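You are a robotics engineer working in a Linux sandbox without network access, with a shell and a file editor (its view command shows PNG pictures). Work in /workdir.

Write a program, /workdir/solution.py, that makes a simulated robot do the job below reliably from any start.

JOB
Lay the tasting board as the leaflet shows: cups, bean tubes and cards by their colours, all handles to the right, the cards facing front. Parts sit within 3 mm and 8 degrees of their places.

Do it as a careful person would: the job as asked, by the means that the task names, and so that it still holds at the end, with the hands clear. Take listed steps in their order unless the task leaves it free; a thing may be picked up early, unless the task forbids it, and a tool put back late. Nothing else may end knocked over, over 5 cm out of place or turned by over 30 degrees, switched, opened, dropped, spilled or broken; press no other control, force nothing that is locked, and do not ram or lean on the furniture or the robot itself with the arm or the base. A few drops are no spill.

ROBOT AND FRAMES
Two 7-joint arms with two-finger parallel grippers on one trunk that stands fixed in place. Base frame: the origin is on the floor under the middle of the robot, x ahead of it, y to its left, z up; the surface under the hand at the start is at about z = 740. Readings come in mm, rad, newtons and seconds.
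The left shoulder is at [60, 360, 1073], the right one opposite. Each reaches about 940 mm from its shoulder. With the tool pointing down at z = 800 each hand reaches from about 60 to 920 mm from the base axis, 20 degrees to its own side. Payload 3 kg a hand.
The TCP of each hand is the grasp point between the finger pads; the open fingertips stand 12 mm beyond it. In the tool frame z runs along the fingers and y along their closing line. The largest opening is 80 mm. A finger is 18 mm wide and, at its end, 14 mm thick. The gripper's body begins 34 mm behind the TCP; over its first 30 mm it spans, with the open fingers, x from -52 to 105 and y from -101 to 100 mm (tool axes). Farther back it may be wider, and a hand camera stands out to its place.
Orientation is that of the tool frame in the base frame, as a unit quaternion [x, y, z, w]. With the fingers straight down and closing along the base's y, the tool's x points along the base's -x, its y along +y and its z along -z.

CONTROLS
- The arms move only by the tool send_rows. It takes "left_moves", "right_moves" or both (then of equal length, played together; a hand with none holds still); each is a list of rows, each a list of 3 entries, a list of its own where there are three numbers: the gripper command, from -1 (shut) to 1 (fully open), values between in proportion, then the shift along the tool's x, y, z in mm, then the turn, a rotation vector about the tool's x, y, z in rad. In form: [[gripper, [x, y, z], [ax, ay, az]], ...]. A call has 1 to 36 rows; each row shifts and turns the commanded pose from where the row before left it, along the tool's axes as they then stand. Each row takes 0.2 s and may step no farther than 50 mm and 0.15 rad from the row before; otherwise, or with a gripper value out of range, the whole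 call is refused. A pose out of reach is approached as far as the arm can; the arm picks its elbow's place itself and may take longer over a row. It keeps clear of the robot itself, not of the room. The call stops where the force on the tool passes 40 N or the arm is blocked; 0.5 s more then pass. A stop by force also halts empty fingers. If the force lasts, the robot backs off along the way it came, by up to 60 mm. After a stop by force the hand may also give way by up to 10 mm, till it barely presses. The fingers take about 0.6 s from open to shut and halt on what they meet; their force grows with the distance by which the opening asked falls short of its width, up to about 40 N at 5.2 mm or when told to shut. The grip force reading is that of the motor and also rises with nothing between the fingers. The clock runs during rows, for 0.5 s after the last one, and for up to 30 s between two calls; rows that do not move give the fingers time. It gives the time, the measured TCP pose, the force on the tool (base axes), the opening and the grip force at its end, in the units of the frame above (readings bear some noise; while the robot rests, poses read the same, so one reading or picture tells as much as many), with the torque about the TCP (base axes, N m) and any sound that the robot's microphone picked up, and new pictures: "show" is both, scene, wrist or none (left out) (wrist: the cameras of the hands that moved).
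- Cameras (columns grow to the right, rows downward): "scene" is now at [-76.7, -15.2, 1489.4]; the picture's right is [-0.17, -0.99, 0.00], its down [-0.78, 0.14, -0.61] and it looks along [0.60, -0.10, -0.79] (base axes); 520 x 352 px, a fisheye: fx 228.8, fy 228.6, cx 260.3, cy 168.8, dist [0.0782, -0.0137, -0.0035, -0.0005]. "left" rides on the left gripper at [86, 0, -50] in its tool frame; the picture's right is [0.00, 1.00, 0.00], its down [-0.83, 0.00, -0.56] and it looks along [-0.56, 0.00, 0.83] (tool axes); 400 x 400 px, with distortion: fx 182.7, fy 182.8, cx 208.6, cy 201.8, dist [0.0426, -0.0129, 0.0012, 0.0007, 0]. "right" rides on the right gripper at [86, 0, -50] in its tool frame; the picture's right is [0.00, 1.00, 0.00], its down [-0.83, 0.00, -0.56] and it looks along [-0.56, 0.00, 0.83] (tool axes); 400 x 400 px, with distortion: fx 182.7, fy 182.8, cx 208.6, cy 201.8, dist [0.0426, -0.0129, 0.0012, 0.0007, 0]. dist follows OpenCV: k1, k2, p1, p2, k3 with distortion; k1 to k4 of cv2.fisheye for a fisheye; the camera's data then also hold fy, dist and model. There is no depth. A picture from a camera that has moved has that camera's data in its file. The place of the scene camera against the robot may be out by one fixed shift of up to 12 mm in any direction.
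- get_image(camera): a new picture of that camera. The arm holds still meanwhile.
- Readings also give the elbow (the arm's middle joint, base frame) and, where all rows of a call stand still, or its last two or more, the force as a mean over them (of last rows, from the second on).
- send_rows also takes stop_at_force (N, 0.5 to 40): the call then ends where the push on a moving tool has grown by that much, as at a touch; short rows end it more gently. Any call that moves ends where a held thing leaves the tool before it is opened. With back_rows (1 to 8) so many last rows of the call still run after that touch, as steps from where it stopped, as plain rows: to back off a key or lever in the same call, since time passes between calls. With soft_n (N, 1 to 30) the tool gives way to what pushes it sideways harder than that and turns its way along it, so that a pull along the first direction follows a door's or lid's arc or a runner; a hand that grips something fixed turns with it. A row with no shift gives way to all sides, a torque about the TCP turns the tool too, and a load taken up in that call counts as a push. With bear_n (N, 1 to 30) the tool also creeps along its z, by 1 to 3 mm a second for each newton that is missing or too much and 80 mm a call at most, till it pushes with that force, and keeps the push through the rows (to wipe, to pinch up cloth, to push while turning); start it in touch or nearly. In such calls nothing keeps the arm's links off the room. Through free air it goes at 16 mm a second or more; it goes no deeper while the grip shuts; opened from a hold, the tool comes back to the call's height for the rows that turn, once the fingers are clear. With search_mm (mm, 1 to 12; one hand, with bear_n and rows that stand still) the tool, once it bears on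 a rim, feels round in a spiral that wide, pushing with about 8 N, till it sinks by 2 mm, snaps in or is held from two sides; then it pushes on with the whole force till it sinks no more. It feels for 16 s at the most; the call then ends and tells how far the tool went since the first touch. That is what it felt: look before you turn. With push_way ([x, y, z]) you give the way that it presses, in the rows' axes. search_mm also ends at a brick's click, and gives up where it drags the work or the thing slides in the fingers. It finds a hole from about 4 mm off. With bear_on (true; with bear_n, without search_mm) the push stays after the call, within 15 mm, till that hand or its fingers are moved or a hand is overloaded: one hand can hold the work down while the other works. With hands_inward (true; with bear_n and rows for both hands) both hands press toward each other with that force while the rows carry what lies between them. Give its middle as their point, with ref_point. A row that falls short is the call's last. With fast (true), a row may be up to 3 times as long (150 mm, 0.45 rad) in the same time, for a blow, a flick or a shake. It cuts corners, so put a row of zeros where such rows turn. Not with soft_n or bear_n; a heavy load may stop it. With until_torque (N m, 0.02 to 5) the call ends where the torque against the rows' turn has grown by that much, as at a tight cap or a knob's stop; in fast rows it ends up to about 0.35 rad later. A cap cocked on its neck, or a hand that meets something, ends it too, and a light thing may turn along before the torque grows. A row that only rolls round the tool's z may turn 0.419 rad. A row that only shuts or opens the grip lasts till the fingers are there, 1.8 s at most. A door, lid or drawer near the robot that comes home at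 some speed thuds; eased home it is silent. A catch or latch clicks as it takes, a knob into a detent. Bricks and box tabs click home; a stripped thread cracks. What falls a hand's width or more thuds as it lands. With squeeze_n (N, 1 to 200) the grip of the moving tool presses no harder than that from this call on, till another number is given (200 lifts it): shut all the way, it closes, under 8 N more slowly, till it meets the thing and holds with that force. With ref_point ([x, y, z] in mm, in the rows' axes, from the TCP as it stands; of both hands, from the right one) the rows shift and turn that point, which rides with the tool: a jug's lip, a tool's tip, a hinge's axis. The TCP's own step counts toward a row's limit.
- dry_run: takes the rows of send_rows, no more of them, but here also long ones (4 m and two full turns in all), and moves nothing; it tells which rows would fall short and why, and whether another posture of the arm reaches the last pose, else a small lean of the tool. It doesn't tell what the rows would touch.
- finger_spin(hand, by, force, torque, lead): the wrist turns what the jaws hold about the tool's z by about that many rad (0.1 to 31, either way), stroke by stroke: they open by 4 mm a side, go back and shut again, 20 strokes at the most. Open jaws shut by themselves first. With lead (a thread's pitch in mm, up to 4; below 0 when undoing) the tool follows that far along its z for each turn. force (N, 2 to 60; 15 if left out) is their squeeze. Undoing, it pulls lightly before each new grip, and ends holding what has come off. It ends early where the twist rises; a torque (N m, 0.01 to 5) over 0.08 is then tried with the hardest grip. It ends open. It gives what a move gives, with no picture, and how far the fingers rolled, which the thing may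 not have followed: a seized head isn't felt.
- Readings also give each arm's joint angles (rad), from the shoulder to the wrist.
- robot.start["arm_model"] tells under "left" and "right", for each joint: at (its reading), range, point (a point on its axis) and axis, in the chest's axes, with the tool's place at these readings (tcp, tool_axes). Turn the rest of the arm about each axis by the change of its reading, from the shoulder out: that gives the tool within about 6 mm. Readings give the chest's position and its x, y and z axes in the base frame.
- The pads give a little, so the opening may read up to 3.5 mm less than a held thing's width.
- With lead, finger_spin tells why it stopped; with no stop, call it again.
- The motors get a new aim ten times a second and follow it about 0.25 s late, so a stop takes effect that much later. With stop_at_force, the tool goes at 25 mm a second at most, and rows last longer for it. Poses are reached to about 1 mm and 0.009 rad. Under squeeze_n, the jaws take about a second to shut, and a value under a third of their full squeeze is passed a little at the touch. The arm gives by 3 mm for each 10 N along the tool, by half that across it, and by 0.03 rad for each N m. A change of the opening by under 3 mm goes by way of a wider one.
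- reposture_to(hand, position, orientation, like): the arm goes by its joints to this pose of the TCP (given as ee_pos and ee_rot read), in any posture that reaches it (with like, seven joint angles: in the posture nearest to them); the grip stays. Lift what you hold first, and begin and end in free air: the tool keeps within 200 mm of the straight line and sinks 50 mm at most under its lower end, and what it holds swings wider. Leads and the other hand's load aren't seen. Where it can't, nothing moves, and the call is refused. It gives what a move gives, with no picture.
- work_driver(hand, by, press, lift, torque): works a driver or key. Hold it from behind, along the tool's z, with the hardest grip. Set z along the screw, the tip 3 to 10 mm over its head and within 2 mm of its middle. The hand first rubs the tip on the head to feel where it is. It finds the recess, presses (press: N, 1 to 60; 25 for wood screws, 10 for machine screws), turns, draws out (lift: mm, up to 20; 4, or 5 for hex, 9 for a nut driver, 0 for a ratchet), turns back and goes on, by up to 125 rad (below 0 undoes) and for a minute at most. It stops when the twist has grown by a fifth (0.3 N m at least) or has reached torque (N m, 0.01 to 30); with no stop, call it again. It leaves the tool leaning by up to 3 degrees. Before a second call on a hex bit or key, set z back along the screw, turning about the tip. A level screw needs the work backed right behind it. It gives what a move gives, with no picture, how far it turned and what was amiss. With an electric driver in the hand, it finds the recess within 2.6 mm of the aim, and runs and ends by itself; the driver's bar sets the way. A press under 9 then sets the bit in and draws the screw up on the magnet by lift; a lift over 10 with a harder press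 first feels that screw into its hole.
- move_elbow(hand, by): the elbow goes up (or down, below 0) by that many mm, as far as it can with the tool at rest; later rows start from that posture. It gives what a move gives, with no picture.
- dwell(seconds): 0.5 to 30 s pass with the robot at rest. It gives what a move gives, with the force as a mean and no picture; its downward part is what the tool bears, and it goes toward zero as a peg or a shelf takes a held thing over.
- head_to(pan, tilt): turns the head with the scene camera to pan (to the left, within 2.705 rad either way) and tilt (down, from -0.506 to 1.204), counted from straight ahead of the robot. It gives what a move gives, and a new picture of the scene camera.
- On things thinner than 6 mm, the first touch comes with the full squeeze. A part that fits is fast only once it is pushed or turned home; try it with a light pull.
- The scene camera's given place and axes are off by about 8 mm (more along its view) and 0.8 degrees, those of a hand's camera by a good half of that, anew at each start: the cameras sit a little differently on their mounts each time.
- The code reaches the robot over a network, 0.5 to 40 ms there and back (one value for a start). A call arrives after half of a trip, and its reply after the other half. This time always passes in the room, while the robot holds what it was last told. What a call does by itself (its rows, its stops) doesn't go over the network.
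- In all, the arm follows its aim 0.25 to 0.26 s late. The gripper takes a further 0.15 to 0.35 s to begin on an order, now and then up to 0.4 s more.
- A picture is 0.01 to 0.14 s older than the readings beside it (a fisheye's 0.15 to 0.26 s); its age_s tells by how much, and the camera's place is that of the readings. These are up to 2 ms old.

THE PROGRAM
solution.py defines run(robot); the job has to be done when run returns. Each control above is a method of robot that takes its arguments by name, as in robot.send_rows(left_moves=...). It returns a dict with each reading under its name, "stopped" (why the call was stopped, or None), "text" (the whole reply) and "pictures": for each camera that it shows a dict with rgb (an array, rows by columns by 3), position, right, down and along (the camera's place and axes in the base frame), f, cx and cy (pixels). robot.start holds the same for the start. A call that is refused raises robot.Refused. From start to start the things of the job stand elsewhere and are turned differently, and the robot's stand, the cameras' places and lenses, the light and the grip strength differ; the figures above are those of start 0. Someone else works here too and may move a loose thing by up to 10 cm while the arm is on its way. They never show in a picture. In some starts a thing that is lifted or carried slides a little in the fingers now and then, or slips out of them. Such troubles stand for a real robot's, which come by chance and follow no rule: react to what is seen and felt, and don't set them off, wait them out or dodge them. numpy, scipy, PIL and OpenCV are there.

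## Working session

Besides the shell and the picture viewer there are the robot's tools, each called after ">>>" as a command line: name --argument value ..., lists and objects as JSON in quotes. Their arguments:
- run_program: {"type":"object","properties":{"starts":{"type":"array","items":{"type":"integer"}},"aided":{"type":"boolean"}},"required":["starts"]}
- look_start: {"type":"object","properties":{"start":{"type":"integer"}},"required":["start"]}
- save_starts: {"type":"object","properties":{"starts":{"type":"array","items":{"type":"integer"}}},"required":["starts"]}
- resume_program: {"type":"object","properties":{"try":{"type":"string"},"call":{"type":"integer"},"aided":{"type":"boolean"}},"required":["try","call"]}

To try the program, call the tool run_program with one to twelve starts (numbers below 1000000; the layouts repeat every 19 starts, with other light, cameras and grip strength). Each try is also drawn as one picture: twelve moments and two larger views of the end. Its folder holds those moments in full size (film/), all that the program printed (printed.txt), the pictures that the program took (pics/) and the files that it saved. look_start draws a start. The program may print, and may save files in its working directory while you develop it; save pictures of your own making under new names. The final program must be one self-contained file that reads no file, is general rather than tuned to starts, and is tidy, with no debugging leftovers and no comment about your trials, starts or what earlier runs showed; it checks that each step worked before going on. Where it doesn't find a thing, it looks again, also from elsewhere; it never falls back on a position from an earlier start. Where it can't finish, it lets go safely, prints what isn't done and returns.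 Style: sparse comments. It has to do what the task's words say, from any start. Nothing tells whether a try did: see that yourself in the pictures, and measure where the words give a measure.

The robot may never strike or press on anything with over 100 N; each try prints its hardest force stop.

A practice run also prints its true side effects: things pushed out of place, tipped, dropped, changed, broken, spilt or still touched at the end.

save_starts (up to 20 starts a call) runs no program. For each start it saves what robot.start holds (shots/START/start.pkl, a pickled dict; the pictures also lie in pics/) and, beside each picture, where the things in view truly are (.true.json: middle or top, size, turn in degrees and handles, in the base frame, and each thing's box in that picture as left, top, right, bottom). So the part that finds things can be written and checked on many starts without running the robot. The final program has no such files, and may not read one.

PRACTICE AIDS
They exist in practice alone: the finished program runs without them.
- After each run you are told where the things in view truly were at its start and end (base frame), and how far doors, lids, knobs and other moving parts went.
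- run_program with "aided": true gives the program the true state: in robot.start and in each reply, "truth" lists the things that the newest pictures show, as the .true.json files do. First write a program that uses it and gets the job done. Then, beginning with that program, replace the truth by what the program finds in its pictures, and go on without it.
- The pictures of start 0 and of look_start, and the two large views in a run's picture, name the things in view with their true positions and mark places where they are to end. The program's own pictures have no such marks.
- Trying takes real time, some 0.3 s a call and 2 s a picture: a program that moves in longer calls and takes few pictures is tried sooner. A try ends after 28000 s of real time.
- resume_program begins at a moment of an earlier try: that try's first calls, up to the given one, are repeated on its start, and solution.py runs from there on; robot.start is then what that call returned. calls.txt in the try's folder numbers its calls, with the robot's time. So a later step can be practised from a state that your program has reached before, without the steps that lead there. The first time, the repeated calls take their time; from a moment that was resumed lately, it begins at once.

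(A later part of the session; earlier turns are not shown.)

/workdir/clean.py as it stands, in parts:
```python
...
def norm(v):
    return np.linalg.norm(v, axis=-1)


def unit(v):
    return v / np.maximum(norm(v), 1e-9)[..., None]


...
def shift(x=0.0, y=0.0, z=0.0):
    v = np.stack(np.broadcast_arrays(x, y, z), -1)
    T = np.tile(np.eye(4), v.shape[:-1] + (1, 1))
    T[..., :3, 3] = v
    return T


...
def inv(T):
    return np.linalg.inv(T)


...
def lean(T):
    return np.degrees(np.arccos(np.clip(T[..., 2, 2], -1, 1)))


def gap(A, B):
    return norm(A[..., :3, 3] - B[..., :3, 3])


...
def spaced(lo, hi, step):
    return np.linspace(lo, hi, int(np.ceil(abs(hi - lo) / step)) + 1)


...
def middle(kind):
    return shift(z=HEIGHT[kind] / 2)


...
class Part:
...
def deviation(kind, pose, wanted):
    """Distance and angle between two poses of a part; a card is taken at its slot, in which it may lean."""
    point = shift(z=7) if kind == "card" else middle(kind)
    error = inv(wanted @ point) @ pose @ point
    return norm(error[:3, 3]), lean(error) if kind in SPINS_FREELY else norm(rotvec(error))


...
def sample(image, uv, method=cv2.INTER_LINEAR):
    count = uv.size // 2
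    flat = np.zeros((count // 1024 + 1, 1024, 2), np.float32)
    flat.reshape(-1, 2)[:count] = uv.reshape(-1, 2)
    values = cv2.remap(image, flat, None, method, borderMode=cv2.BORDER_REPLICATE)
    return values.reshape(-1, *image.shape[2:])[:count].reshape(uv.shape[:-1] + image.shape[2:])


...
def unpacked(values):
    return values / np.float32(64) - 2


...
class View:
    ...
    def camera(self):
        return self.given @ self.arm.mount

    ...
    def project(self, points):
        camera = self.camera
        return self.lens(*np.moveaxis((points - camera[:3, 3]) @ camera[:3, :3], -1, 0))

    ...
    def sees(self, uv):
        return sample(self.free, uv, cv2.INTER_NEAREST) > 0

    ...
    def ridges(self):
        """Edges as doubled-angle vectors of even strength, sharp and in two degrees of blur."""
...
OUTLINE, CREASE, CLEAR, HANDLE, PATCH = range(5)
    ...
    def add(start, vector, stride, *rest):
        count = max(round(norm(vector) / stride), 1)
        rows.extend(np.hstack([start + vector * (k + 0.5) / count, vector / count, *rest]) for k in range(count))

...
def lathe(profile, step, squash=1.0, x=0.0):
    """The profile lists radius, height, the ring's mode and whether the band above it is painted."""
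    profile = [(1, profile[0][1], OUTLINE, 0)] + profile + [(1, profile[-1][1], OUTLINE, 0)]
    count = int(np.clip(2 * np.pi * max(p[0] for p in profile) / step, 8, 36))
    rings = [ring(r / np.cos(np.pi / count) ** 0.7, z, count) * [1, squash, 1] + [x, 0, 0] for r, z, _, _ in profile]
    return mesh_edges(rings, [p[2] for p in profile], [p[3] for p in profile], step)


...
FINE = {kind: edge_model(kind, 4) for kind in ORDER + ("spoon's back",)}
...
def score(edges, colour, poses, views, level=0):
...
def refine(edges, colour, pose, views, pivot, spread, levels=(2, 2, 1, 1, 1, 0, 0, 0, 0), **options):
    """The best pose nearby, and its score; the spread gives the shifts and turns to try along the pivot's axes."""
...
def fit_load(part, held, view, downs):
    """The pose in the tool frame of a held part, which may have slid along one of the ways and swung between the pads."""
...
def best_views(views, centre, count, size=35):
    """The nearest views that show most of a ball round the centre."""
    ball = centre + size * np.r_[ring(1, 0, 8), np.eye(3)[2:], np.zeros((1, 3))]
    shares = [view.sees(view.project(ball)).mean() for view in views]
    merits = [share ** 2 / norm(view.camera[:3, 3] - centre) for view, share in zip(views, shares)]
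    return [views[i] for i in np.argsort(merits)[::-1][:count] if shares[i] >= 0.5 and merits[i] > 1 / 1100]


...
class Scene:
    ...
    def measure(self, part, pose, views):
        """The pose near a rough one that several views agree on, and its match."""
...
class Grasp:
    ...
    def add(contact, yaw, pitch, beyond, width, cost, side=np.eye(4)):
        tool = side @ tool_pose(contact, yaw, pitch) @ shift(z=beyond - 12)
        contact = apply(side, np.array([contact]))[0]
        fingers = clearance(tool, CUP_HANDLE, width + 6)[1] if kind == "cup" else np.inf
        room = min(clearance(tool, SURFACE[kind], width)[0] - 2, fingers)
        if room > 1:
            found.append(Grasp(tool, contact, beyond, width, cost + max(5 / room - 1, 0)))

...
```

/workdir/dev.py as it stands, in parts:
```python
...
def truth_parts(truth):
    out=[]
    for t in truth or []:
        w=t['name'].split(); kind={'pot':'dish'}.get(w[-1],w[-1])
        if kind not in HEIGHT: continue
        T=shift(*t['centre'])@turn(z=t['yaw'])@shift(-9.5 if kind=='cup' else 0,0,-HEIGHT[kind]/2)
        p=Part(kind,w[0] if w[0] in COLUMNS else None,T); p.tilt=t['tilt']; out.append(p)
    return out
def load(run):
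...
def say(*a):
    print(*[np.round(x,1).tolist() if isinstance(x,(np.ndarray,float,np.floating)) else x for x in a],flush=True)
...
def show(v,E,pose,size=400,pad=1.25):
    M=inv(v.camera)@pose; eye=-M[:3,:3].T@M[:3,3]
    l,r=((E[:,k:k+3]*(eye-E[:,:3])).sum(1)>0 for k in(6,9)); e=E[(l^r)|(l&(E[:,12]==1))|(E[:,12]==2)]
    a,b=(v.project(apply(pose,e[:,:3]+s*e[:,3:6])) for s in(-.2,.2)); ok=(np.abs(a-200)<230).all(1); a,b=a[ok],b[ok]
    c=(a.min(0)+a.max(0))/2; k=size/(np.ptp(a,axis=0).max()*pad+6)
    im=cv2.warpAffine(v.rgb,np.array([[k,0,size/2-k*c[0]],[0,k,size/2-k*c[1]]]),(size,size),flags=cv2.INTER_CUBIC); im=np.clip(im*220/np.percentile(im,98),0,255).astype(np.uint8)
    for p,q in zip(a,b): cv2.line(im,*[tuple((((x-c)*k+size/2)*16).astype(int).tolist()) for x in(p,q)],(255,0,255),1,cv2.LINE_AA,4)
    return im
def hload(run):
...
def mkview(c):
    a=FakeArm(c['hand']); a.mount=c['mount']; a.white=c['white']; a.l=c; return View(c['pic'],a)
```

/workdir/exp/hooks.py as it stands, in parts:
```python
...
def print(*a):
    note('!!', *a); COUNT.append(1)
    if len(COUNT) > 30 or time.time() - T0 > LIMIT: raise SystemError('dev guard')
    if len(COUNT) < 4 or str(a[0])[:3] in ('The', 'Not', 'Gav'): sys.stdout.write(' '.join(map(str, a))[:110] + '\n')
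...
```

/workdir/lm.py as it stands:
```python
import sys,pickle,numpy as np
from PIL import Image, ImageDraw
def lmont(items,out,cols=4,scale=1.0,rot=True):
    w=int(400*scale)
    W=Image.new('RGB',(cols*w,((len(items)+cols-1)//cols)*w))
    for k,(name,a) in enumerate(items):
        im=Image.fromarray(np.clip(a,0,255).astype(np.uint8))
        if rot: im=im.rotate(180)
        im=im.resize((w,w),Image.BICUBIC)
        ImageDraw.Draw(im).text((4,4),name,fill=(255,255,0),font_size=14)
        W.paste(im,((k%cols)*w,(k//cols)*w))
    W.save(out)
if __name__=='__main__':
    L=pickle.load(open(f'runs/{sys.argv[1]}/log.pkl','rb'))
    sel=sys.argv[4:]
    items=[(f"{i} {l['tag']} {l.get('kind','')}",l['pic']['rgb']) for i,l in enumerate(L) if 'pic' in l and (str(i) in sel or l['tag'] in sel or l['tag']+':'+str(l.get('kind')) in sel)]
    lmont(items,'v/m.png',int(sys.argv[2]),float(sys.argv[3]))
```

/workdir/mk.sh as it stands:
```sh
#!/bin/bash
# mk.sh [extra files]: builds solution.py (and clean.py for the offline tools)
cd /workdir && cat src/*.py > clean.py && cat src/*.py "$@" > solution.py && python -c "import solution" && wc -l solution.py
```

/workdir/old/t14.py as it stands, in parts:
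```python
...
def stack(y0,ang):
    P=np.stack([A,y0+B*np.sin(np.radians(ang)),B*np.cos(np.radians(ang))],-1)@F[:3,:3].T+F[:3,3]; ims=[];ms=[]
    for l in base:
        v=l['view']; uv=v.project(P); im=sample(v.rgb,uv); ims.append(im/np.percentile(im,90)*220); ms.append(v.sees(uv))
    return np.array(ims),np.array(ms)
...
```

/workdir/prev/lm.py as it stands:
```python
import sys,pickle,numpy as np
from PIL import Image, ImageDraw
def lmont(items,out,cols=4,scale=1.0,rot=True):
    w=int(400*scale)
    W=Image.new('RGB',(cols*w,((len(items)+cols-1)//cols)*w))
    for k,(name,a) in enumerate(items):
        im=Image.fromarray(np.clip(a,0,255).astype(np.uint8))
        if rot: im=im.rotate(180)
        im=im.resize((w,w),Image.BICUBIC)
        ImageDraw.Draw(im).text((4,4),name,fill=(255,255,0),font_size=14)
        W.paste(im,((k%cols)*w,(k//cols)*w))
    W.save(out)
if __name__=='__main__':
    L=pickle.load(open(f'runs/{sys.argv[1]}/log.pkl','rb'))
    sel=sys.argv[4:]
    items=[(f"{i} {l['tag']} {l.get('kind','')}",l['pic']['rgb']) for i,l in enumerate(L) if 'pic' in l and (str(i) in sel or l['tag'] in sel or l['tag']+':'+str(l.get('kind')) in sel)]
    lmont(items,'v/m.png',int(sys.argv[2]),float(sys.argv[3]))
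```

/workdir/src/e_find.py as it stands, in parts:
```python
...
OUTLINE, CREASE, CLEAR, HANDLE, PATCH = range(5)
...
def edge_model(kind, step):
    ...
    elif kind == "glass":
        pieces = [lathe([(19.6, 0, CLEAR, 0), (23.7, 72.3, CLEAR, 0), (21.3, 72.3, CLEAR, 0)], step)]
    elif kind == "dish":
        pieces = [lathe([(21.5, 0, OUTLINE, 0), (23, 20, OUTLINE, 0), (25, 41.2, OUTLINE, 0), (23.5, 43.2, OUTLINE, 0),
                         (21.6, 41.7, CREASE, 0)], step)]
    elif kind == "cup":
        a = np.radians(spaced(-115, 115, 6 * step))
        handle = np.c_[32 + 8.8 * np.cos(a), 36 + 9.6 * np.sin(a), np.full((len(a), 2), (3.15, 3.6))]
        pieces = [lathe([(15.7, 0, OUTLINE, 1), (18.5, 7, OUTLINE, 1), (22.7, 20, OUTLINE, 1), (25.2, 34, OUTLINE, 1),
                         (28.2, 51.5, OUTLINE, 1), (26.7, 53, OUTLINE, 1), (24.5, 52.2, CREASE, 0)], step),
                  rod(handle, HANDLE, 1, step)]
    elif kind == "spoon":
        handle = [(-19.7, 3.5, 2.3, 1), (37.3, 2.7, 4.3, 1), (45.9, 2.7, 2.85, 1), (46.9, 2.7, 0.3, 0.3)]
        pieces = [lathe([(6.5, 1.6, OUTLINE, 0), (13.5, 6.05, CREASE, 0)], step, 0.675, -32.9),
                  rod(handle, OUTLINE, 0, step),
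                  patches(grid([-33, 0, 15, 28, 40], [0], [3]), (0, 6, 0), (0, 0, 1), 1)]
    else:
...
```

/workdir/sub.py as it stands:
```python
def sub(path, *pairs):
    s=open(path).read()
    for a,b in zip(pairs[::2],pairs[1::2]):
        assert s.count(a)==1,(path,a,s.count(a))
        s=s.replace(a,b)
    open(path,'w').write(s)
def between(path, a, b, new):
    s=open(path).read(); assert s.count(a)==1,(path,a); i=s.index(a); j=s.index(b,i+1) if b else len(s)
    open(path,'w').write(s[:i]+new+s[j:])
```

View /workdir/v/m.png

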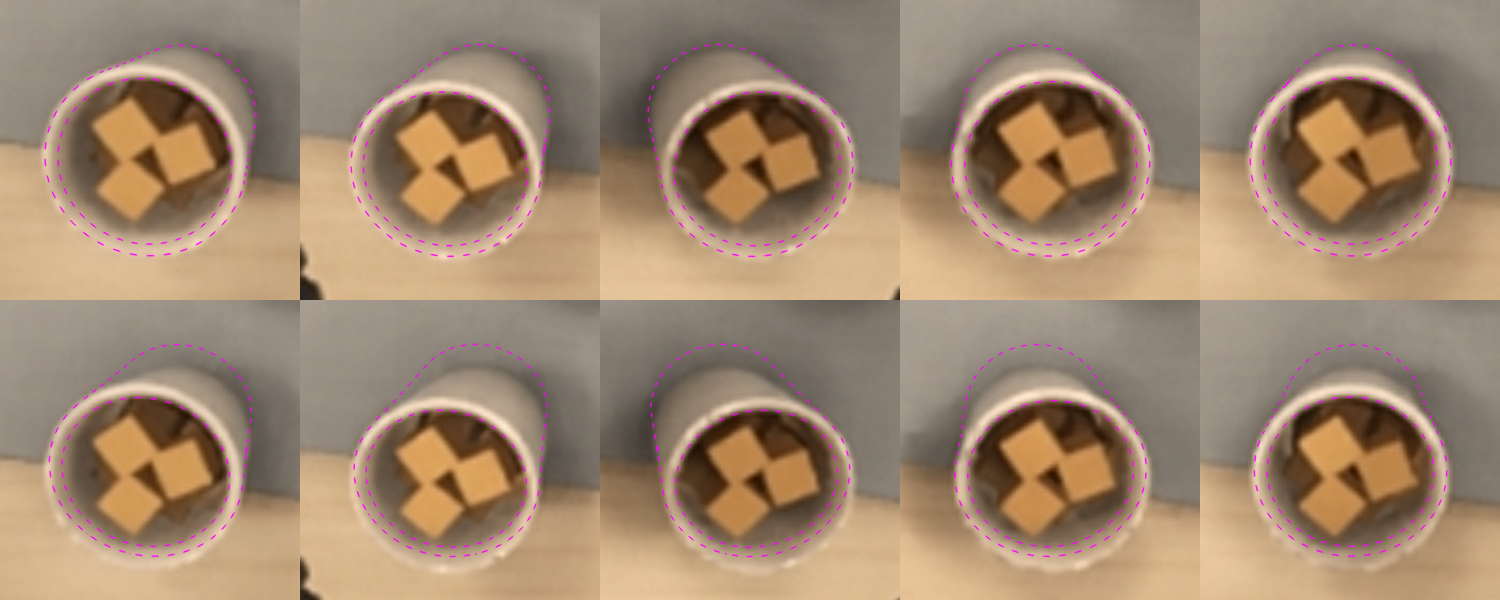

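```bash
cd /workdir && export OMP_NUM_THREADS=1 && cat > t_m.py <<'E'
from dev import *
kind=sys.argv[1]; C=[c for c in pickle.load(open('cd.pkl','rb')) if c['kind']==kind and not c['seated']]
if kind=='cup': C=C[::2]
for c in C: c['v']=mkview(c); c['v'].ridges; c['v'].paints if kind=='cup' else 0
def model(P):
    if kind=='cup': return np.r_[lathe([tuple(p) for p in P],4),FINE['cup'][FINE['cup'][:,12]==HANDLE]].astype(np.float32)
    return lathe([tuple(p) for p in P],4).astype(np.float32)
P={'cup':[[17,0,0,1],[17.8,3,0,1],[18.8,8,0,1],[20.7,14,0,1],[22.7,20,0,1],[24,27,0,1],[25.2,34,0,1],[26.7,43,0,1],[28.2,51.5,0,1],[26.7,53,0,1],[24.5,52.2,1,0]],
   'dish':[[21.5,0,0,0],[22,3,0,0],[23,20,0,0],[25,41.2,0,0],[23.5,43.2,0,0],[21.6,41.7,1,0]]}[kind]
def total(E): return np.mean([score(E,c['colour'],c['P'][None],[c['v']],0)[0] for c in C])
def poses(E):
    for c in C: c['P']=refine(E,c['colour'],c['T'],[c['v']],shift(*c['T'][:3,3]),(.5,.5,.4,0,0,0),levels=(1,0,0),count=40,prior=0.03)[0]
poses(FINE[kind]); say('old',len(C),total(FINE[kind])*100)
for it in range(2):
    poses(model(P)); best=total(model(P))
    for i in range(len(P)):
        for j in ((0,1) if i==0 or i>=len(P)-3 else (0,)):
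            for d in (-.4,.4):
                while True:
                    P[i][j]+=d; t=total(model(P))
                    if t>best+2e-4: best=t
                    else: P[i][j]-=d; break
    say(best*100,np.array(P)[:,:2])
E
python t_m.py cup & python t_m.py dish > o.txt; wait; cat o.txt
```

```text
old 109 40.3
38.8 [[17.0, -0.8], [17.8, 3.0], [18.8, 8.0], [20.7, 14.0], [22.7, 20.0], [24.0, 27.0], [25.2, 34.0], [26.7, 43.0], [27.8, 51.5], [26.7, 53.0], [24.5, 52.2]]
39.9 [[16.6, -1.6], [17.8, 3.0], [19.2, 8.0], [21.1, 14.0], [22.7, 20.0], [24.0, 27.0], [25.2, 34.0], [26.7, 43.0], [27.8, 51.5], [26.7, 53.0], [24.5, 52.2]]
old 93 34.1
34.4 [[21.5, 0.4], [21.6, 3.0], [23.0, 20.0], [25.0, 41.2], [23.5, 43.2], [21.6, 41.7]]
34.9 [[21.5, 0.4], [21.6, 3.0], [23.0, 20.0], [25.0, 41.2], [23.5, 43.2], [21.2, 41.3]]
```

```bash
cd /workdir && export OMP_NUM_THREADS=1 && cat > t_b.py <<'E'
from dev import *
C=[c for c in pickle.load(open('cd.pkl','rb')) if c['kind']=='cup' and not c['seated'] and c['tag']=='put']
for c in C: c['el']=np.degrees(np.arcsin(unit(np.array(c['pic']['position'])-c['T'][:3,3]-(0,0,26))[2]))
C.sort(key=lambda c:c['el']); seen=set(); U=[]
for c in C:
    if (c['run'],c['colour']) not in seen: seen.add((c['run'],c['colour'])); U.append(c)
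print([int(c['el']) for c in U])
E=FINE['cup'][FINE['cup'][:,12]!=HANDLE]; ims=[]
for c in U[:3]+[U[len(U)//3],U[len(U)//2],U[-2]]:
    v=mkview(c); P,m=refine(FINE['cup'],c['colour'],c['T'],[v],shift(*c['T'][:3,3]),(.5,.5,.4,0,0,0),levels=(1,0,0),count=60,prior=0.03); say(c['run'],c['i'],c['el'],m/.64*100)
    ims.append(show(v,E,P,500,1.15))
cv2.imwrite('v/m.png',np.vstack([np.hstack(ims[:3]),np.hstack(ims[3:])])[...,::-1])
E
python t_b.py
```

```text
[23, 23, 23, 23, 23, 24, 24, 24, 24, 24, 24, 24, 24, 24, 24, 24, 24, 25, 25, 25, 26, 26, 26, 28, 29, 37, 37, 38, 38, 38, 39, 39, 39, 39, 39, 39, 39, 39, 39, 39, 39, 39, 39, 39, 40, 40, 40, 40, 40, 40, 40, 40, 40, 40, 40, 40, 40, 40, 41, 41, 42, 43, 52, 52, 53, 53, 53, 53, 53, 53, 53, 53, 53, 53, 54, 54, 54, 54, 54, 54, 54, 54, 54, 55, 55]
042_start106 87 23.2 50.9
036_start70 92 23.6 40.2
035_start58 105 23.6 41.1
042_start105 201 38.5 40.0
036_start72 124 39.9 72.7
036_start85 91 55.2 58.4
```

View /workdir/v/m.png

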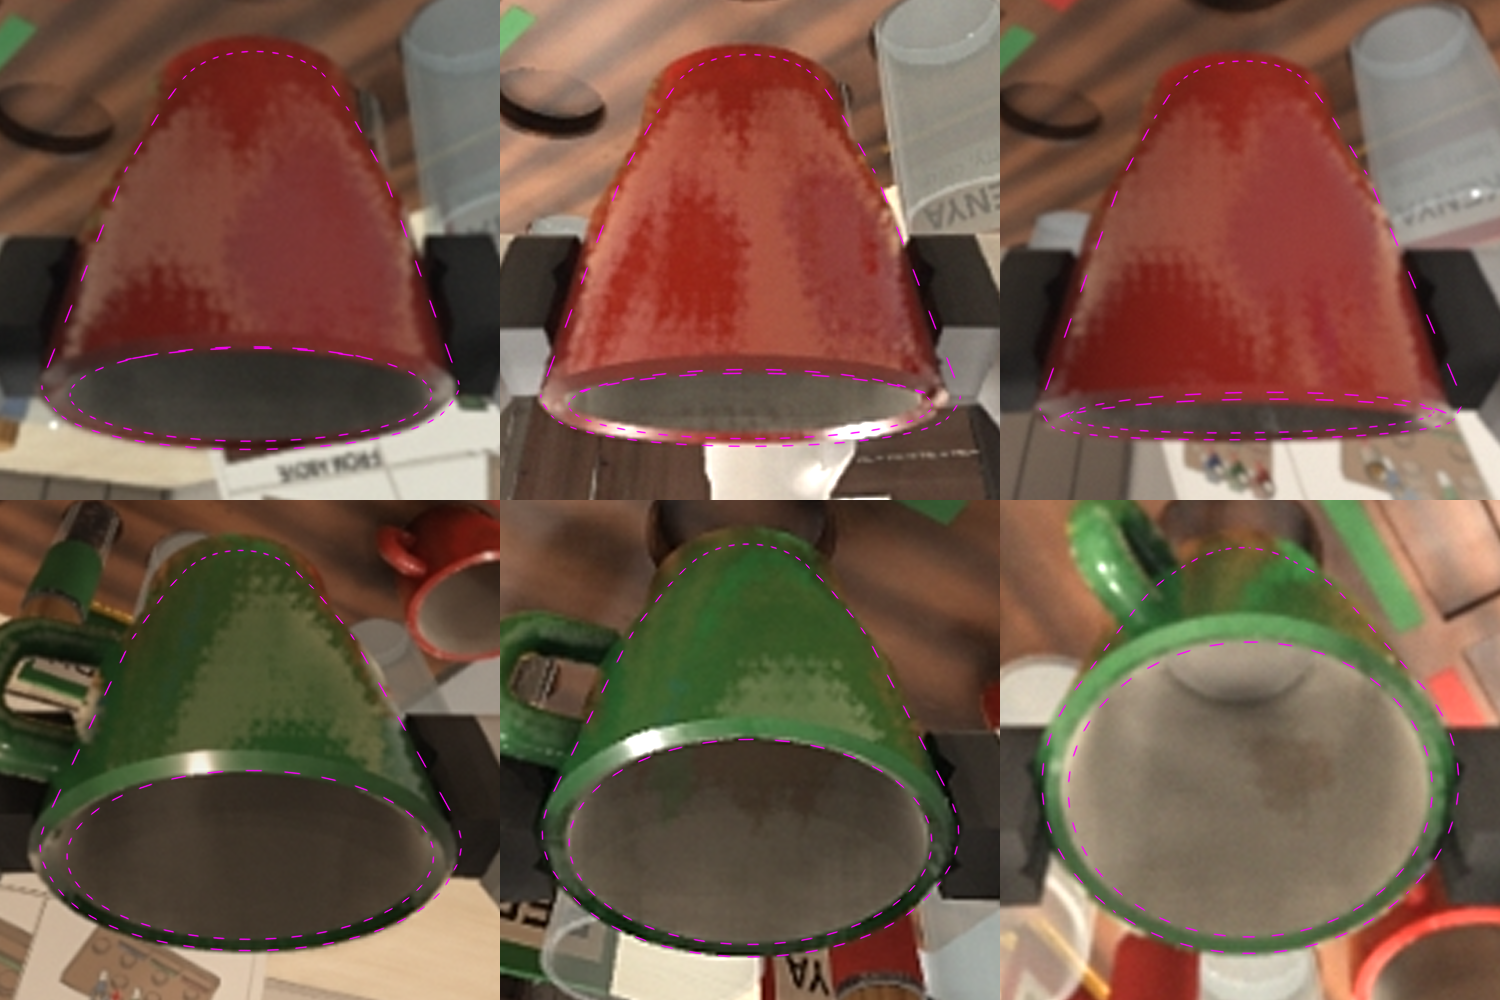

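```bash
cd /workdir && export OMP_NUM_THREADS=1 && cat > t_m.py <<'E'
from dev import *
import clean
C=[c for c in pickle.load(open('cd.pkl','rb')) if c['kind']=='cup' and not c['seated'] and c['tag']=='put']
seen=set(); U=[]
for c in C:
    if (c['run'],c['colour']) not in seen: seen.add((c['run'],c['colour'])); U.append(c); c['v']=mkview(c)
H=FINE['cup'][FINE['cup'][:,12]==HANDLE]; top=[(26.7,53,0,1),(24.5,52.2,1,0)]
M={'old':[(15.7,0),(18.5,7),(22.7,20),(25.2,34),(28.2,51.5)],
   'a':[(17.8,0),(19,7),(23,20),(25.5,34),(28,51.5)],
   'b':[(18.2,0),(19.6,8),(23.6,20),(26,34),(27.8,51.5)],
   'c':[(17.5,-.5),(19.2,8),(22.7,20),(25.2,34),(27.8,51.5)],
   'd':[(18.5,0),(20,8),(24.2,22),(26.4,36),(27.8,51.5)],
   'e':[(17,0),(19,7),(23,20),(25.4,34),(27.6,51.5)]}
for name in sys.argv[1:]:
    FINE['cup']=np.r_[lathe([(*p,0,1) for p in M[name]]+top,4),H].astype(np.float32); R=[]
    for c in U:
        v=c['v']; ms=[]; old=clean.fit
        def f(*a,**k):
            r=old(*a,**k); ms.append((r[1],lean(r[0]),gap(r[0],c['T']))); return r
        clean.fit=f; fit_load(Part('cup',c['colour']),inv(v.tool)@c['T'],v,[-v.tool[2,:3]]); clean.fit=old
        R.append((*ms[0],*ms[1]))
    R=np.array(R); bad=R[:,5]>3; d=(R[:,3]-R[:,0])
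    say(name,len(R),'nominal',np.percentile(R[:,0],(5,25,50))*100,'off',np.median(R[:,2]),'wrong',int(bad.sum()),'gain of the wrong',np.sort(d[bad])[::-1][:8]*100)
E
python t_m.py old a b > o.txt & python t_m.py c d e; wait; cat o.txt
```

```text
c 85 nominal [46.6, 56.3, 63.3] off 1.0 wrong 9 gain of the wrong [-3.7, -5.4, -15.1, -16.2, -22.7, -24.9, -28.1, -35.3]
d 85 nominal [38.5, 53.1, 62.3] off 0.8 wrong 12 gain of the wrong [10.7, -1.8, -3.1, -5.2, -16.6, -18.6, -19.8, -25.5]
e 85 nominal [49.3, 56.6, 63.4] off 0.9 wrong 9 gain of the wrong [0.4, -3.2, -4.6, -17.9, -26.8, -28.2, -33.5, -35.6]
old 85 nominal [48.7, 56.5, 63.4] off 0.9 wrong 16 gain of the wrong [12.4, 6.1, 1.8, -1.3, -2.3, -2.7, -3.5, -3.7]
a 85 nominal [45.8, 55.1, 61.6] off 0.9 wrong 7 gain of the wrong [-3.0, -3.4, -16.9, -22.7, -23.5, -24.3, -32.3]
b 85 nominal [42.2, 54.2, 61.9] off 0.9 wrong 9 gain of the wrong [-1.0, -2.3, -3.4, -5.3, -22.7, -23.8, -29.2, -32.0]
```

```bash
cd /workdir && export OMP_NUM_THREADS=1 && cat > t_b.py <<'E'
from dev import *
H=FINE['cup'][FINE['cup'][:,12]==HANDLE]; top=[(26.7,53,0,1),(24.5,52.2,1,0)]
M={'old':[(15.7,0),(18.5,7),(22.7,20),(25.2,34),(28.2,51.5)],'new':[(17.4,0),(19,7),(22.9,20),(25.3,34),(27.9,51.5)]}
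R={k:[] for k in M}
for f in sorted(glob.glob('runs/042*/log.pkl')+glob.glob('runs/036*/log.pkl'))[int(sys.argv[1])::2]:
    L,arms,sc=hload(f.split('/')[1]); P=[l for l in L if 'pic' in l]
    for idx in ([l for l in P[:45] if l['tag'] in('look_over_table','find_board')],P[-6:]):
        parts=[]
        for l in idx:
            for n in truth_parts(l['truth']):
                if n.kind=='cup' and n.tilt<2 and not any(gap(o.pose,n.pose)<8 for o in parts): parts.append(n)
        vs=[l['view'] for l in idx]
        for p in parts:
            for k in M:
                FINE['cup']=np.r_[lathe([(*q,0,1) for q in M[k]]+top,4),H].astype(np.float32)
                Q,m=sc.measure(p,p.pose,vs); R[k].append((m*100,*deviation('cup',Q,p.pose)))
for k in M: r=np.array(R[k]); say(k,len(r),np.percentile(r[:,0],(0,10,50)),np.percentile(r[:,1],(50,100)),np.percentile(r[:,2],(50,90,100)))
E
python t_b.py 0 > o.txt & python t_b.py 1; wait; cat o.txt
```

```text
old 48 [69.8, 76.9, 101.3] [1.0, 2.2] [0.3, 0.6, 1.0]
new 48 [66.0, 71.1, 94.7] [1.0, 2.2] [0.2, 0.7, 1.0]
old 48 [0.0, 76.6, 99.4] [1.2, 2.5] [0.2, 0.7, 1.0]
new 48 [0.0, 72.4, 93.3] [1.1, 2.6] [0.4, 0.7, 1.1]
```

```bash
cd /workdir && export OMP_NUM_THREADS=1 && sed -i "s/   'e':/   'f':[(17.2,0),(18.7,7),(22.7,20),(25.2,34),(28.2,51.5)],'g':[(16.7,0),(18.6,7),(22.7,20),(25.2,34),(28.2,51.5)],\n   'e':/" t_m.py && sed -i "s/'new':\[.*\]}/'f':[(17.2,0),(18.7,7),(22.7,20),(25.2,34),(28.2,51.5)],'g':[(16.7,0),(18.6,7),(22.7,20),(25.2,34),(28.2,51.5)]}/" t_b.py && (python t_m.py f g > o.txt & python t_b.py 0; wait; cat o.txt)
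```

```text
old 48 [0.0, 76.6, 99.4] [1.2, 2.5] [0.2, 0.7, 1.0]
f 48 [0.0, 76.8, 97.5] [1.2, 2.6] [0.3, 0.6, 1.0]
g 48 [0.0, 76.6, 98.9] [1.1, 2.6] [0.3, 0.5, 1.0]
f 85 nominal [45.8, 55.7, 60.6] off 1.0 wrong 9 gain of the wrong [0.7, -3.1, -6.1, -7.6, -22.4, -26.0, -26.9, -34.0]
g 85 nominal [48.7, 55.5, 61.6] off 1.0 wrong 9 gain of the wrong [12.5, 2.7, 0.1, -0.5, -26.9, -28.9, -29.8, -36.3]
```

```bash
cd /workdir && export OMP_NUM_THREADS=1 && python - <<'E'
from sub import *
sub('src/e_find.py','(15.7, 0, OUTLINE, 1), (18.5, 7, OUTLINE, 1)','(17.2, 0, OUTLINE, 1), (18.7, 7, OUTLINE, 1)')
E
./mk.sh; grep -hE "search dish" runs/0{3[1-9],4*}_*/trace.txt | sed -E 's/.*dish \[\(([^)]*)\).*/\1/' | awk -F, '{print $5}' | sort -n | uniq -c; grep -E "measure .* dish" runs/0{3[1-9],4*}_*/trace.txt | awk '{a=$NF; gsub(/\]/,"",a); if (a+0>3) print}' | cut -c1-140; grep -hE "sight .* dish" runs/0{3[1-9],4*}_*/trace.txt | awk '{print $5}' | sort -n | head -20 | tr '\n' ' '; grep -hE "sight .* dish" runs/0{3[1-9],4*}_*/trace.txt | wc -l
```

```text
1948 solution.py
     25  0
      1  1
      3  3
      2  4
      1  5
      1  11
      2  12
      1  15
      1  17
      1  19
      1  78
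      1  79
runs/031_start32/trace.txt:  measure 94 dish 146 [550.3, 281.9, 754.2] d [2.5, 5.2]
runs/032_start43/trace.txt:  measure 150 dish 164 [642.0, 314.0, 748.0] d [1.7, 3.7]
runs/032_start43/trace.txt:  measure 228 dish 16 [443.1, -131.6, 785.1] d [7.1, 7.0]
runs/035_start56/trace.txt:  measure 126 dish 73 [734.4, 391.1, 740.2] d [2.5, 12.0]
runs/036_start76/trace.txt:  measure 91 dish 101 [813.2, 343.2, 739.9] d [2.7, 5.5]
runs/036_start84/trace.txt:  measure 138 dish 137 [609.4, 253.1, 748.2] d [1.1, 3.8]
runs/036_start84/trace.txt:  measure 244 dish 166 [607.1, 249.2, 748.0] d [2.5, 5.2]
runs/037_start70/trace.txt:  measure 122 dish 140 [322.4, 317.4, 739.6] d [3.3, 5.0]
runs/037_start76/trace.txt:  measure 258 dish 106 [813.3, 343.1, 739.9] d [2.8, 5.5]
runs/037_start84/trace.txt:  measure 189 dish 166 [606.3, 254.3, 748.3] d [1.3, 3.3]
runs/037_start84/trace.txt:  measure 215 dish 133 [609.3, 252.9, 748.2] d [1.6, 4.8]
runs/037_start85/trace.txt:  measure 28 dish 175 [590.9, 267.7, 748.2] d [2.7, 3.5]
runs/037_start85/trace.txt:  measure 206 dish 129 [589.7, 271.2, 747.7] d [2.4, 5.3]
runs/038_start70/trace.txt:  measure 75 dish 162 [322.4, 318.9, 739.2] d [2.7, 3.9]
runs/038_start70/trace.txt:  measure 84 dish 99 [320.0, 321.6, 739.5] d [2.2, 3.9]
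runs/038_start85/trace.txt:  measure 28 dish 174 [591.0, 267.7, 748.2] d [2.9, 3.5]
runs/042_start103/trace.txt:  measure 141 dish 16 [555.7, -212.0, 784.8] d [5.5, 6.2]
runs/042_start108/trace.txt:  measure 81 dish 114 [320.4, 320.7, 739.5] d [1.6, 3.1]
runs/043_start105/trace.txt:  measure 79 dish 154 [750.0, 298.2, 747.2] d [3.8, 8.7]
runs/043_start105/trace.txt:  measure 89 dish 177 [577.5, -205.2, 761.0] d [5.6, 17.9]
4 6 10 11 13 14 15 16 16 18 19 20 20 22 23 32 41 43 45 47 175
```

```bash
cd /workdir && export OMP_NUM_THREADS=1 && cat > t_ds.py <<'E'
# collects dish cases: groups of views with the true pose
from dev import *
D=[]
def pack(l,arms): return dict(hand=l['hand'],mount=arms[l['hand']].mount,white=arms[l['hand']].white,pic=l['pic'],tool=l['tool'],width=l['width'])
for f in sorted(glob.glob('runs/*/log.pkl')):
    run=f.split('/')[1]
    if run<'026': continue
    try: L,arms,sc=hload(run)
    except Exception: continue
    groups=[]; 
    for i,l in enumerate(L):
        if 'pic' not in l or l['tag'] in('find_board','spot_board'): continue
        if groups and L[groups[-1][-1]]['tag']==l['tag'] and l['tag'] in('look_over_table','look_round','inspect') and (l['tag']!='look_round' or len(groups[-1])<5): groups[-1].append(i)
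        else: groups.append([i])
    last=None
    for g in groups:
        t=[x for i in g for x in L[i]['truth'] or [] if 'pot' in x['name']]
        if not t or L[g[0]]['tag']=='put': continue
        c=np.array(t[0]['centre']); tag=L[g[0]]['tag']
        vs=best_views([L[i]['view'] for i in g],c,6)
        single=len(g)==1 and vs and norm(vs[0].camera[:3,3]-c)<210 and tag in('take','carry') and min(norm((T@middle('dish'))[:3,3]-L[g[0]]['tool'][:3,3]) for k,_,T in L[g[0]]['parts'] if k=='dish' and T is not None or k=='dish' and False or T is not None and k=='dish')<110 if any(k=='dish' and T is not None for k,_,T in L[g[0]]['parts']) else False
        key=(tag,tuple(c))
        if (len(vs)>=3 and key!=last) or single:
            last=key
            D.append(dict(run=run,i=g[0],tag=tag,t=t[0],board=sc.board,views=[pack(L[i],arms) for i in g if any(L[i]['view'] is v for v in vs)]))
        for i in g: L[i].pop('view',None)
pickle.dump(D,open('dishes.pkl','wb')); import collections; print(len(D),collections.Counter((d['tag'],d['t']['tilt']>2) for d in D))
E
python t_ds.py; cat > t_d.py <<'E'
from dev import *
exec(open('fa.py').read())
D=[d for d in pickle.load(open('dishes.pkl','rb')) if len(d['views'])>2][int(sys.argv[1])::2]; part=Part('dish'); R=[]
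for d in D:
    sc=Scene(); sc.board=d['board']; vs=list(map(mkview,d['views'])); c=np.array(d['t']['centre']); T=shift(*c)@shift(z=-21)
    if d['t']['tilt']>30: continue
    P,m=sc.measure(part,shift(1,-1.5)@T,vs); e=norm((P@middle('dish'))[:3,3]-c); R.append((m,e,abs(lean(P)-d['t']['tilt'])))
    if e>2.2 or R[-1][2]>3 or m<.8: say(d['run'],d['i'],d['tag'],c,d['t']['tilt'],'m',m*100,'err',e,'lean',lean(P))
R=np.array(R); say(len(R),np.percentile(R[:,0],(0,10,50))*100,'tilt wrong',int((R[:,2]>3).sum()))
E
echo > fa.py; python t_d.py 0 > o.txt & python t_d.py 1; wait; cat o.txt
```

```text
220 Counter({('take', False): 63, ('look_over_table', False): 42, ('look_round', False): 39, ('take', True): 24, ('carry', False): 23, ('look_round', True): 12, ('inspect', False): 9, ('look_over_table', True): 6, ('carry', True): 2})
026_start25 146 look_over_table [632.0, -203.0, 775.0] 0 m 200.3 err 2.8 lean 0.9
026_start25 182 look_over_table [632.0, -203.0, 775.0] 0 m 190.9 err 2.7 lean 0.6
026_start25 208 look_over_table [632.0, -203.0, 775.0] 0 m 201.8 err 2.7 lean 0.7
026_start25 269 inspect [632.0, -203.0, 775.0] 0 m 192.0 err 2.6 lean 0.6
026_start25 320 inspect [632.0, -203.0, 775.0] 0 m 183.0 err 2.4 lean 1.3
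026_start30 13 look_over_table [501.0, -56.0, 761.0] 0 m 75.7 err 0.7 lean 0.0
026_start30 112 look_round [623.0, -258.0, 775.0] 0 m 214.4 err 2.5 lean 1.2
026_start33 13 look_over_table [803.0, 371.0, 765.0] 14 m 124.6 err 1.9 lean 17.1
035_start56 13 look_over_table [734.0, 392.0, 765.0] 13 m 64.5 err 3.9 lean 0.0
035_start56 122 look_round [734.0, 392.0, 765.0] 13 m 72.7 err 3.9 lean 0.0
036_start79 172 look_round [542.0, -54.0, 780.0] 17 m 215.8 err 2.4 lean 15.6
036_start79 325 inspect [546.0, -52.0, 775.0] 0 m 208.0 err 2.3 lean 1.0
036_start84 13 look_over_table [609.0, 253.0, 769.0] 0 m 171.0 err 1.7 lean 4.9
042_start103 13 look_over_table [609.0, 253.0, 769.0] 0 m 165.7 err 1.1 lean 3.4
042_start103 147 look_over_table [456.0, -221.0, 780.0] 16 m 60.1 err 5.7 lean 0.0
042_start105 13 look_over_table [746.0, 296.0, 769.0] 0 m 106.8 err 2.2 lean 0.0
043_start105 75 look_round [757.0, 299.0, 769.0] 0 m 153.4 err 4.1 lean 8.9
54 [60.1, 89.7, 143.0] tilt wrong 7
026_start25 66 look_round [856.0, 220.0, 761.0] 0 m 182.1 err 2.4 lean 0.0
026_start25 172 look_round [632.0, -203.0, 775.0] 0 m 216.5 err 2.5 lean 0.0
026_start25 202 inspect [632.0, -203.0, 775.0] 0 m 177.1 err 2.3 lean 1.1
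026_start25 259 look_round [632.0, -203.0, 775.0] 0 m 234.7 err 2.7 lean 0.6
026_start25 275 look_over_table [632.0, -203.0, 775.0] 0 m 201.4 err 2.5 lean 0.8
026_start27 13 look_over_table [609.0, 253.0, 769.0] 0 m 146.6 err 1.6 lean 4.2
026_start32 52 look_round [320.0, 320.0, 761.0] 0 m 170.3 err 3.0 lean 5.2
032_start38 13 look_over_table [813.0, 343.0, 761.0] 0 m 63.9 err 10.7 lean 0.0
032_start43 175 look_over_table [489.0, -141.0, 781.0] 18 m 59.7 err 6.2 lean 0.0
035_start56 55 look_round [734.0, 392.0, 765.0] 13 m 146.2 err 3.1 lean 10.3
035_start56 128 look_round [734.0, 392.0, 765.0] 13 m 79.0 err 3.9 lean 0.0
036_start79 194 look_round [542.0, -54.0, 780.0] 18 m 217.5 err 2.7 lean 16.5
036_start79 282 look_round [542.0, -54.0, 780.0] 18 m 216.8 err 2.3 lean 15.9
036_start84 240 look_round [609.0, 253.0, 769.0] 0 m 167.3 err 2.4 lean 5.1
037_start69 85 look_round [769.0, 271.0, 761.0] 0 m 152.1 err 2.0 lean 3.4
037_start72 110 look_round [420.0, 59.0, 761.0] 0 m 77.6 err 1.7 lean 0.0
038_start72 40 look_round [420.0, 59.0, 761.0] 0 m 165.9 err 3.0 lean 6.7
042_start105 48 look_round [746.0, 296.0, 769.0] 0 m 183.2 err 2.3 lean 4.6
042_start106 13 look_over_table [501.0, -56.0, 761.0] 0 m 78.3 err 0.6 lean 0.0
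043_start105 85 look_round [572.0, -204.0, 781.0] 21 m 172.0 err 1.0 lean 17.1
54 [59.7, 86.5, 166.6] tilt wrong 9
```

```bash
cd /workdir && export OMP_NUM_THREADS=1 && cat > t_b.py <<'E'
from dev import *
D=[d for d in pickle.load(open('dishes.pkl','rb')) if d['t']['tilt']<1]
rs,zs=np.arange(18,27.1,.75),np.arange(46,31,-1.5); acc={}
for d in D:
    c=np.array(d['t']['centre'])-(0,0,21)
    for v in map(mkview,d['views'][:4]):
        e=v.camera[:3,3]-c-(0,0,42); az=np.arctan2(e[1],e[0]); el=np.degrees(np.arcsin(unit(e)[2])); dist=norm(e)
        for side,a0 in (('near',0),('side',np.pi/2),('side',-np.pi/2),('far',np.pi)):
            a=az+a0+np.radians(spaced(-40,40,10)); R,Z=np.meshgrid(rs,zs)
            P=c+np.stack([R[...,None]*np.cos(a),R[...,None]*np.sin(a),Z[...,None]+0*a],-1); t=np.stack([-np.sin(a),np.cos(a),0*a],-1)
            uv=v.project(P); al=unit(v.project(P+.3*t)-uv); cc,s=al[...,0],al[...,1]; r=unpacked(sample(v.ridges[0],uv)); sup=-(r[...,0]*(cc*cc-s*s)+r[...,1]*2*cc*s)
            if v.sees(uv).mean()>.9: acc.setdefault(('close' if dist<160 else 'far-off',side),[]).append(sup.mean(-1))
for k in sorted(acc):
    print(k,len(acc[k]),'r=',*[f'{r:4.1f}' for r in rs])
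    for z,row in zip(zs,np.mean(acc[k],0)): print(f'{z:20.1f}    ',*[f'{x*100:4.0f}' for x in row])
E
python t_b.py
```

```text
('close', 'far') 73 r= 18.0 18.8 19.5 20.2 21.0 21.8 22.5 23.2 24.0 24.8 25.5 26.2 27.0
                46.0        8    9    5   -0   -2    1    5    2   -5   -9  -10  -10   -9
                44.5        5    3    5   12   17   12    7    8    5   -2   -9  -13  -14
                43.0       12    9    3   -2   -5   -4   -0    8   17   27   22   10   -2
                41.5       19   20   18   13    6    0   -4   -6   -7   -3    6   13   14
                40.0        7   13   18   21   20   16    9    4    2   -1   -3   -0    7
                38.5        3    5    9   14   17   18   17   13    8    5    3    0    1
                37.0       -1    2    3    4    8   12   14   14   11    8    5    3    2
                35.5       -5   -2    2    4    5    8   11   13   13   11    8    4    2
                34.0       -7   -6   -5   -2    1    4    8   11   13   14   13   11    9
                32.5       -6   -7   -6   -4   -2   -0    3    6   10   12   13   12   11
('close', 'near') 74 r= 18.0 18.8 19.5 20.2 21.0 21.8 22.5 23.2 24.0 24.8 25.5 26.2 27.0
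                46.0        1    1   -3   -8   -9   -6    6   16   17    9    4    2    1
                44.5        2   -1   -5  -10   -8    5   18   25   19    7   -3   -4   -1
                43.0       -2   -7  -13  -11    6   33   39   15   -7   -8   -0    4   -3
                41.5       -9  -13   -6   16   34   28    7   -7   -2    2   -0   -7   -8
                40.0       -6   -1   11   25   25    9   -4   -7   -0   -2   -7   -8   -5
                38.5       -2    8   23   26   11   -3   -8   -2   -3   -6   -8   -7   -2
                37.0        8   18   21   11   -2   -5   -4   -3   -5   -7   -7   -3    1
                35.5       13   17   12    1   -4   -6   -4   -4   -6   -7   -5   -1    3
                34.0       15   14    6   -2   -7   -6   -5   -5   -6   -6   -3    1    3
                32.5       13    8   -1   -6   -6   -5   -5   -6   -5   -3   -0    3    4
('close', 'side') 133 r= 18.0 18.8 19.5 20.2 21.0 21.8 22.5 23.2 24.0 24.8 25.5 26.2 27.0
                46.0        0    1    4    6    7    9    9    8    8    6    4   -0   -4
                44.5        2    1    3    7   11   13   13    9    8   10    8   -1   -7
                43.0        2    4    6    8   12   13    8    1    6   19   22    8   -6
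                41.5       -2    4   10   17   22   20    8   -6   -5   10   20   15    1
                40.0      -10   -5    6   21   28   23   10   -2   -3    5   13   10    3
                38.5       -9   -7    1   13   23   23   13    3    2    6    9    6    3
                37.0       -5   -6   -0    9   18   20   14    8    7    9    8    3    0
                35.5       -2   -4   -2    4   11   15   13   10   10   10    7    2   -2
                34.0       -0   -1   -2    0    5    9   11   12   14   13    9    2   -2
                32.5       -0    0   -1   -1    1    4    7   11   15   15   10    2   -3
('far-off', 'far') 270 r= 18.0 18.8 19.5 20.2 21.0 21.8 22.5 23.2 24.0 24.8 25.5 26.2 27.0
                46.0       30   24   15    8    3    2    6   12   11    2   -8  -14  -15
                44.5       37   35   26   16    8    1   -2    5   16   16    4   -7  -14
                43.0       33   40   38   28   17    8    1   -3    3   15   18    8   -5
                41.5       20   34   42   40   30   19   10    2   -1    3   13   16    9
                40.0        6   19   33   42   40   31   20   11    4    2    5   10   12
                38.5        2    7   18   31   39   38   31   22   13    7    5    7    9
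                37.0       -0    2    8   19   30   36   35   30   22   15   10   10   10
                35.5       -5   -2    1    9   19   28   32   32   28   22   16   13   13
                34.0       -9   -6   -3    2    9   18   25   29   28   25   21   16   16
                32.5      -10   -9   -7   -4    2   10   17   23   26   25   23   20   17
('far-off', 'near') 346 r= 18.0 18.8 19.5 20.2 21.0 21.8 22.5 23.2 24.0 24.8 25.5 26.2 27.0
                46.0       -3   -4   -6   -4    5   21   35   38   27   14    6    4    2
                44.5       -2   -5   -7    1   20   41   47   32   10   -1    1    4    1
                43.0       -4   -7   -0   19   42   52   36    9   -7   -4    4    4   -4
                41.5       -5    1   18   40   50   36   11   -7   -7    0    3   -2   -8
                40.0        4   18   35   41   33   14   -1   -7   -4   -1   -1   -6   -9
                38.5       18   28   32   28   17    5   -4   -7   -6   -4   -4   -7   -8
                37.0       21   24   23   17    9    1   -5   -8   -8   -6   -5   -6   -6
                35.5       18   18   15   10    4   -3   -8  -10   -9   -7   -5   -4   -3
                34.0       14   12    9    5    0   -5  -10  -11   -9   -6   -3   -2   -0
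                32.5        9    7    5    2   -3   -8  -11  -11   -8   -4   -1    1    3
('far-off', 'side') 595 r= 18.0 18.8 19.5 20.2 21.0 21.8 22.5 23.2 24.0 24.8 25.5 26.2 27.0
                46.0       11   14   18   21   22   19   13    8   10   14   12    4   -5
                44.5        8   14   20   27   30   26   14    3    5   15   18    9   -4
                43.0        2   11   22   33   38   32   15   -0   -1   13   21   14   -1
                41.5       -3    7   23   38   44   36   17   -0   -3    9   21   17    3
                40.0       -6    5   22   39   45   37   19    3   -2    7   17   16    5
                38.5       -5    4   19   35   42   36   21    7    2    7   13   13    6
                37.0       -1    4   15   28   36   34   23   12    7    8   11   10    5
                35.5        2    4   11   21   29   30   23   15   11   10   10    8    4
                34.0        3    4    8   14   22   25   23   18   14   12   10    7    3
                32.5        4    4    6   10   16   20   21   19   16   14   11    7    3
```

```bash
cd /workdir && export OMP_NUM_THREADS=1 && cat > fa.py <<'E'
FINE['dish']=lathe([(21.4, 0, OUTLINE, 0), (23, 20, OUTLINE, 0), (25.1, 41.4, OUTLINE, 0), (23.5, 43.2, OUTLINE, 0),(21.8,42.6,OUTLINE,0), (20.8, 40.8, CLEAR, 0)], 4).astype(np.float32)
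FINE['dish']=lathe([(21.4, 0, OUTLINE, 0), (23, 20, OUTLINE, 0), (25.1, 41.4, OUTLINE, 0), (23.5, 43.2, OUTLINE, 0), (20.8, 40.8, CREASE, 0)], 4).astype(np.float32)
E
python t_d.py 0 > o.txt & python t_d.py 1; wait; cat o.txt
```

```text
026_start25 146 look_over_table [632.0, -203.0, 775.0] 0 m 237.9 err 2.4 lean 0.9
026_start25 182 look_over_table [632.0, -203.0, 775.0] 0 m 228.7 err 2.6 lean 0.1
026_start25 208 look_over_table [632.0, -203.0, 775.0] 0 m 238.9 err 2.4 lean 1.0
026_start25 269 inspect [632.0, -203.0, 775.0] 0 m 241.5 err 2.5 lean 1.2
026_start25 320 inspect [632.0, -203.0, 775.0] 0 m 236.0 err 2.2 lean 1.5
026_start30 112 look_round [623.0, -258.0, 775.0] 0 m 248.1 err 2.4 lean 1.6
026_start33 13 look_over_table [803.0, 371.0, 765.0] 14 m 123.6 err 1.9 lean 17.2
032_start44 13 look_over_table [856.0, 220.0, 761.0] 0 m 134.7 err 3.8 lean 4.7
035_start56 13 look_over_table [734.0, 392.0, 765.0] 13 m 138.6 err 2.3 lean 11.1
035_start56 122 look_round [734.0, 392.0, 765.0] 13 m 143.1 err 2.3 lean 9.6
042_start105 129 look_over_table [746.0, 296.0, 769.0] 0 m 185.6 err 2.5 lean 3.4
043_start105 75 look_round [757.0, 299.0, 769.0] 0 m 144.7 err 3.4 lean 6.3
54 [90.3, 116.6, 158.4] tilt wrong 5
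026_start25 66 look_round [856.0, 220.0, 761.0] 0 m 170.2 err 2.2 lean 0.0
026_start25 172 look_round [632.0, -203.0, 775.0] 0 m 231.0 err 2.5 lean 0.0
026_start25 259 look_round [632.0, -203.0, 775.0] 0 m 257.0 err 3.0 lean 1.2
026_start30 52 look_round [501.0, -56.0, 761.0] 0 m 161.1 err 2.0 lean 3.6
026_start32 52 look_round [320.0, 320.0, 761.0] 0 m 177.4 err 3.1 lean 3.2
032_start34 84 look_round [420.0, 59.0, 761.0] 0 m 137.7 err 2.9 lean 4.4
032_start38 13 look_over_table [813.0, 343.0, 761.0] 0 m 110.4 err 4.2 lean 6.7
035_start56 55 look_round [734.0, 392.0, 765.0] 13 m 157.5 err 2.6 lean 10.7
035_start56 128 look_round [734.0, 392.0, 765.0] 13 m 147.4 err 2.5 lean 10.5
036_start79 194 look_round [542.0, -54.0, 780.0] 18 m 242.7 err 2.2 lean 16.5
036_start84 240 look_round [609.0, 253.0, 769.0] 0 m 175.0 err 1.9 lean 4.7
037_start69 85 look_round [769.0, 271.0, 761.0] 0 m 152.8 err 3.0 lean 3.6
037_start72 110 look_round [420.0, 59.0, 761.0] 0 m 123.9 err 2.0 lean 5.6
038_start69 103 look_round [769.0, 271.0, 761.0] 0 m 138.6 err 3.4 lean 3.6
038_start72 40 look_round [420.0, 59.0, 761.0] 0 m 154.0 err 3.2 lean 6.7
042_start104 13 look_over_table [589.0, 267.0, 769.0] 0 m 179.8 err 3.3 lean 5.2
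042_start105 48 look_round [746.0, 296.0, 769.0] 0 m 178.6 err 2.9 lean 4.2
043_start105 85 look_round [572.0, -204.0, 781.0] 21 m 125.2 err 8.1 lean 0.0
54 [80.7, 124.3, 179.2] tilt wrong 12
```

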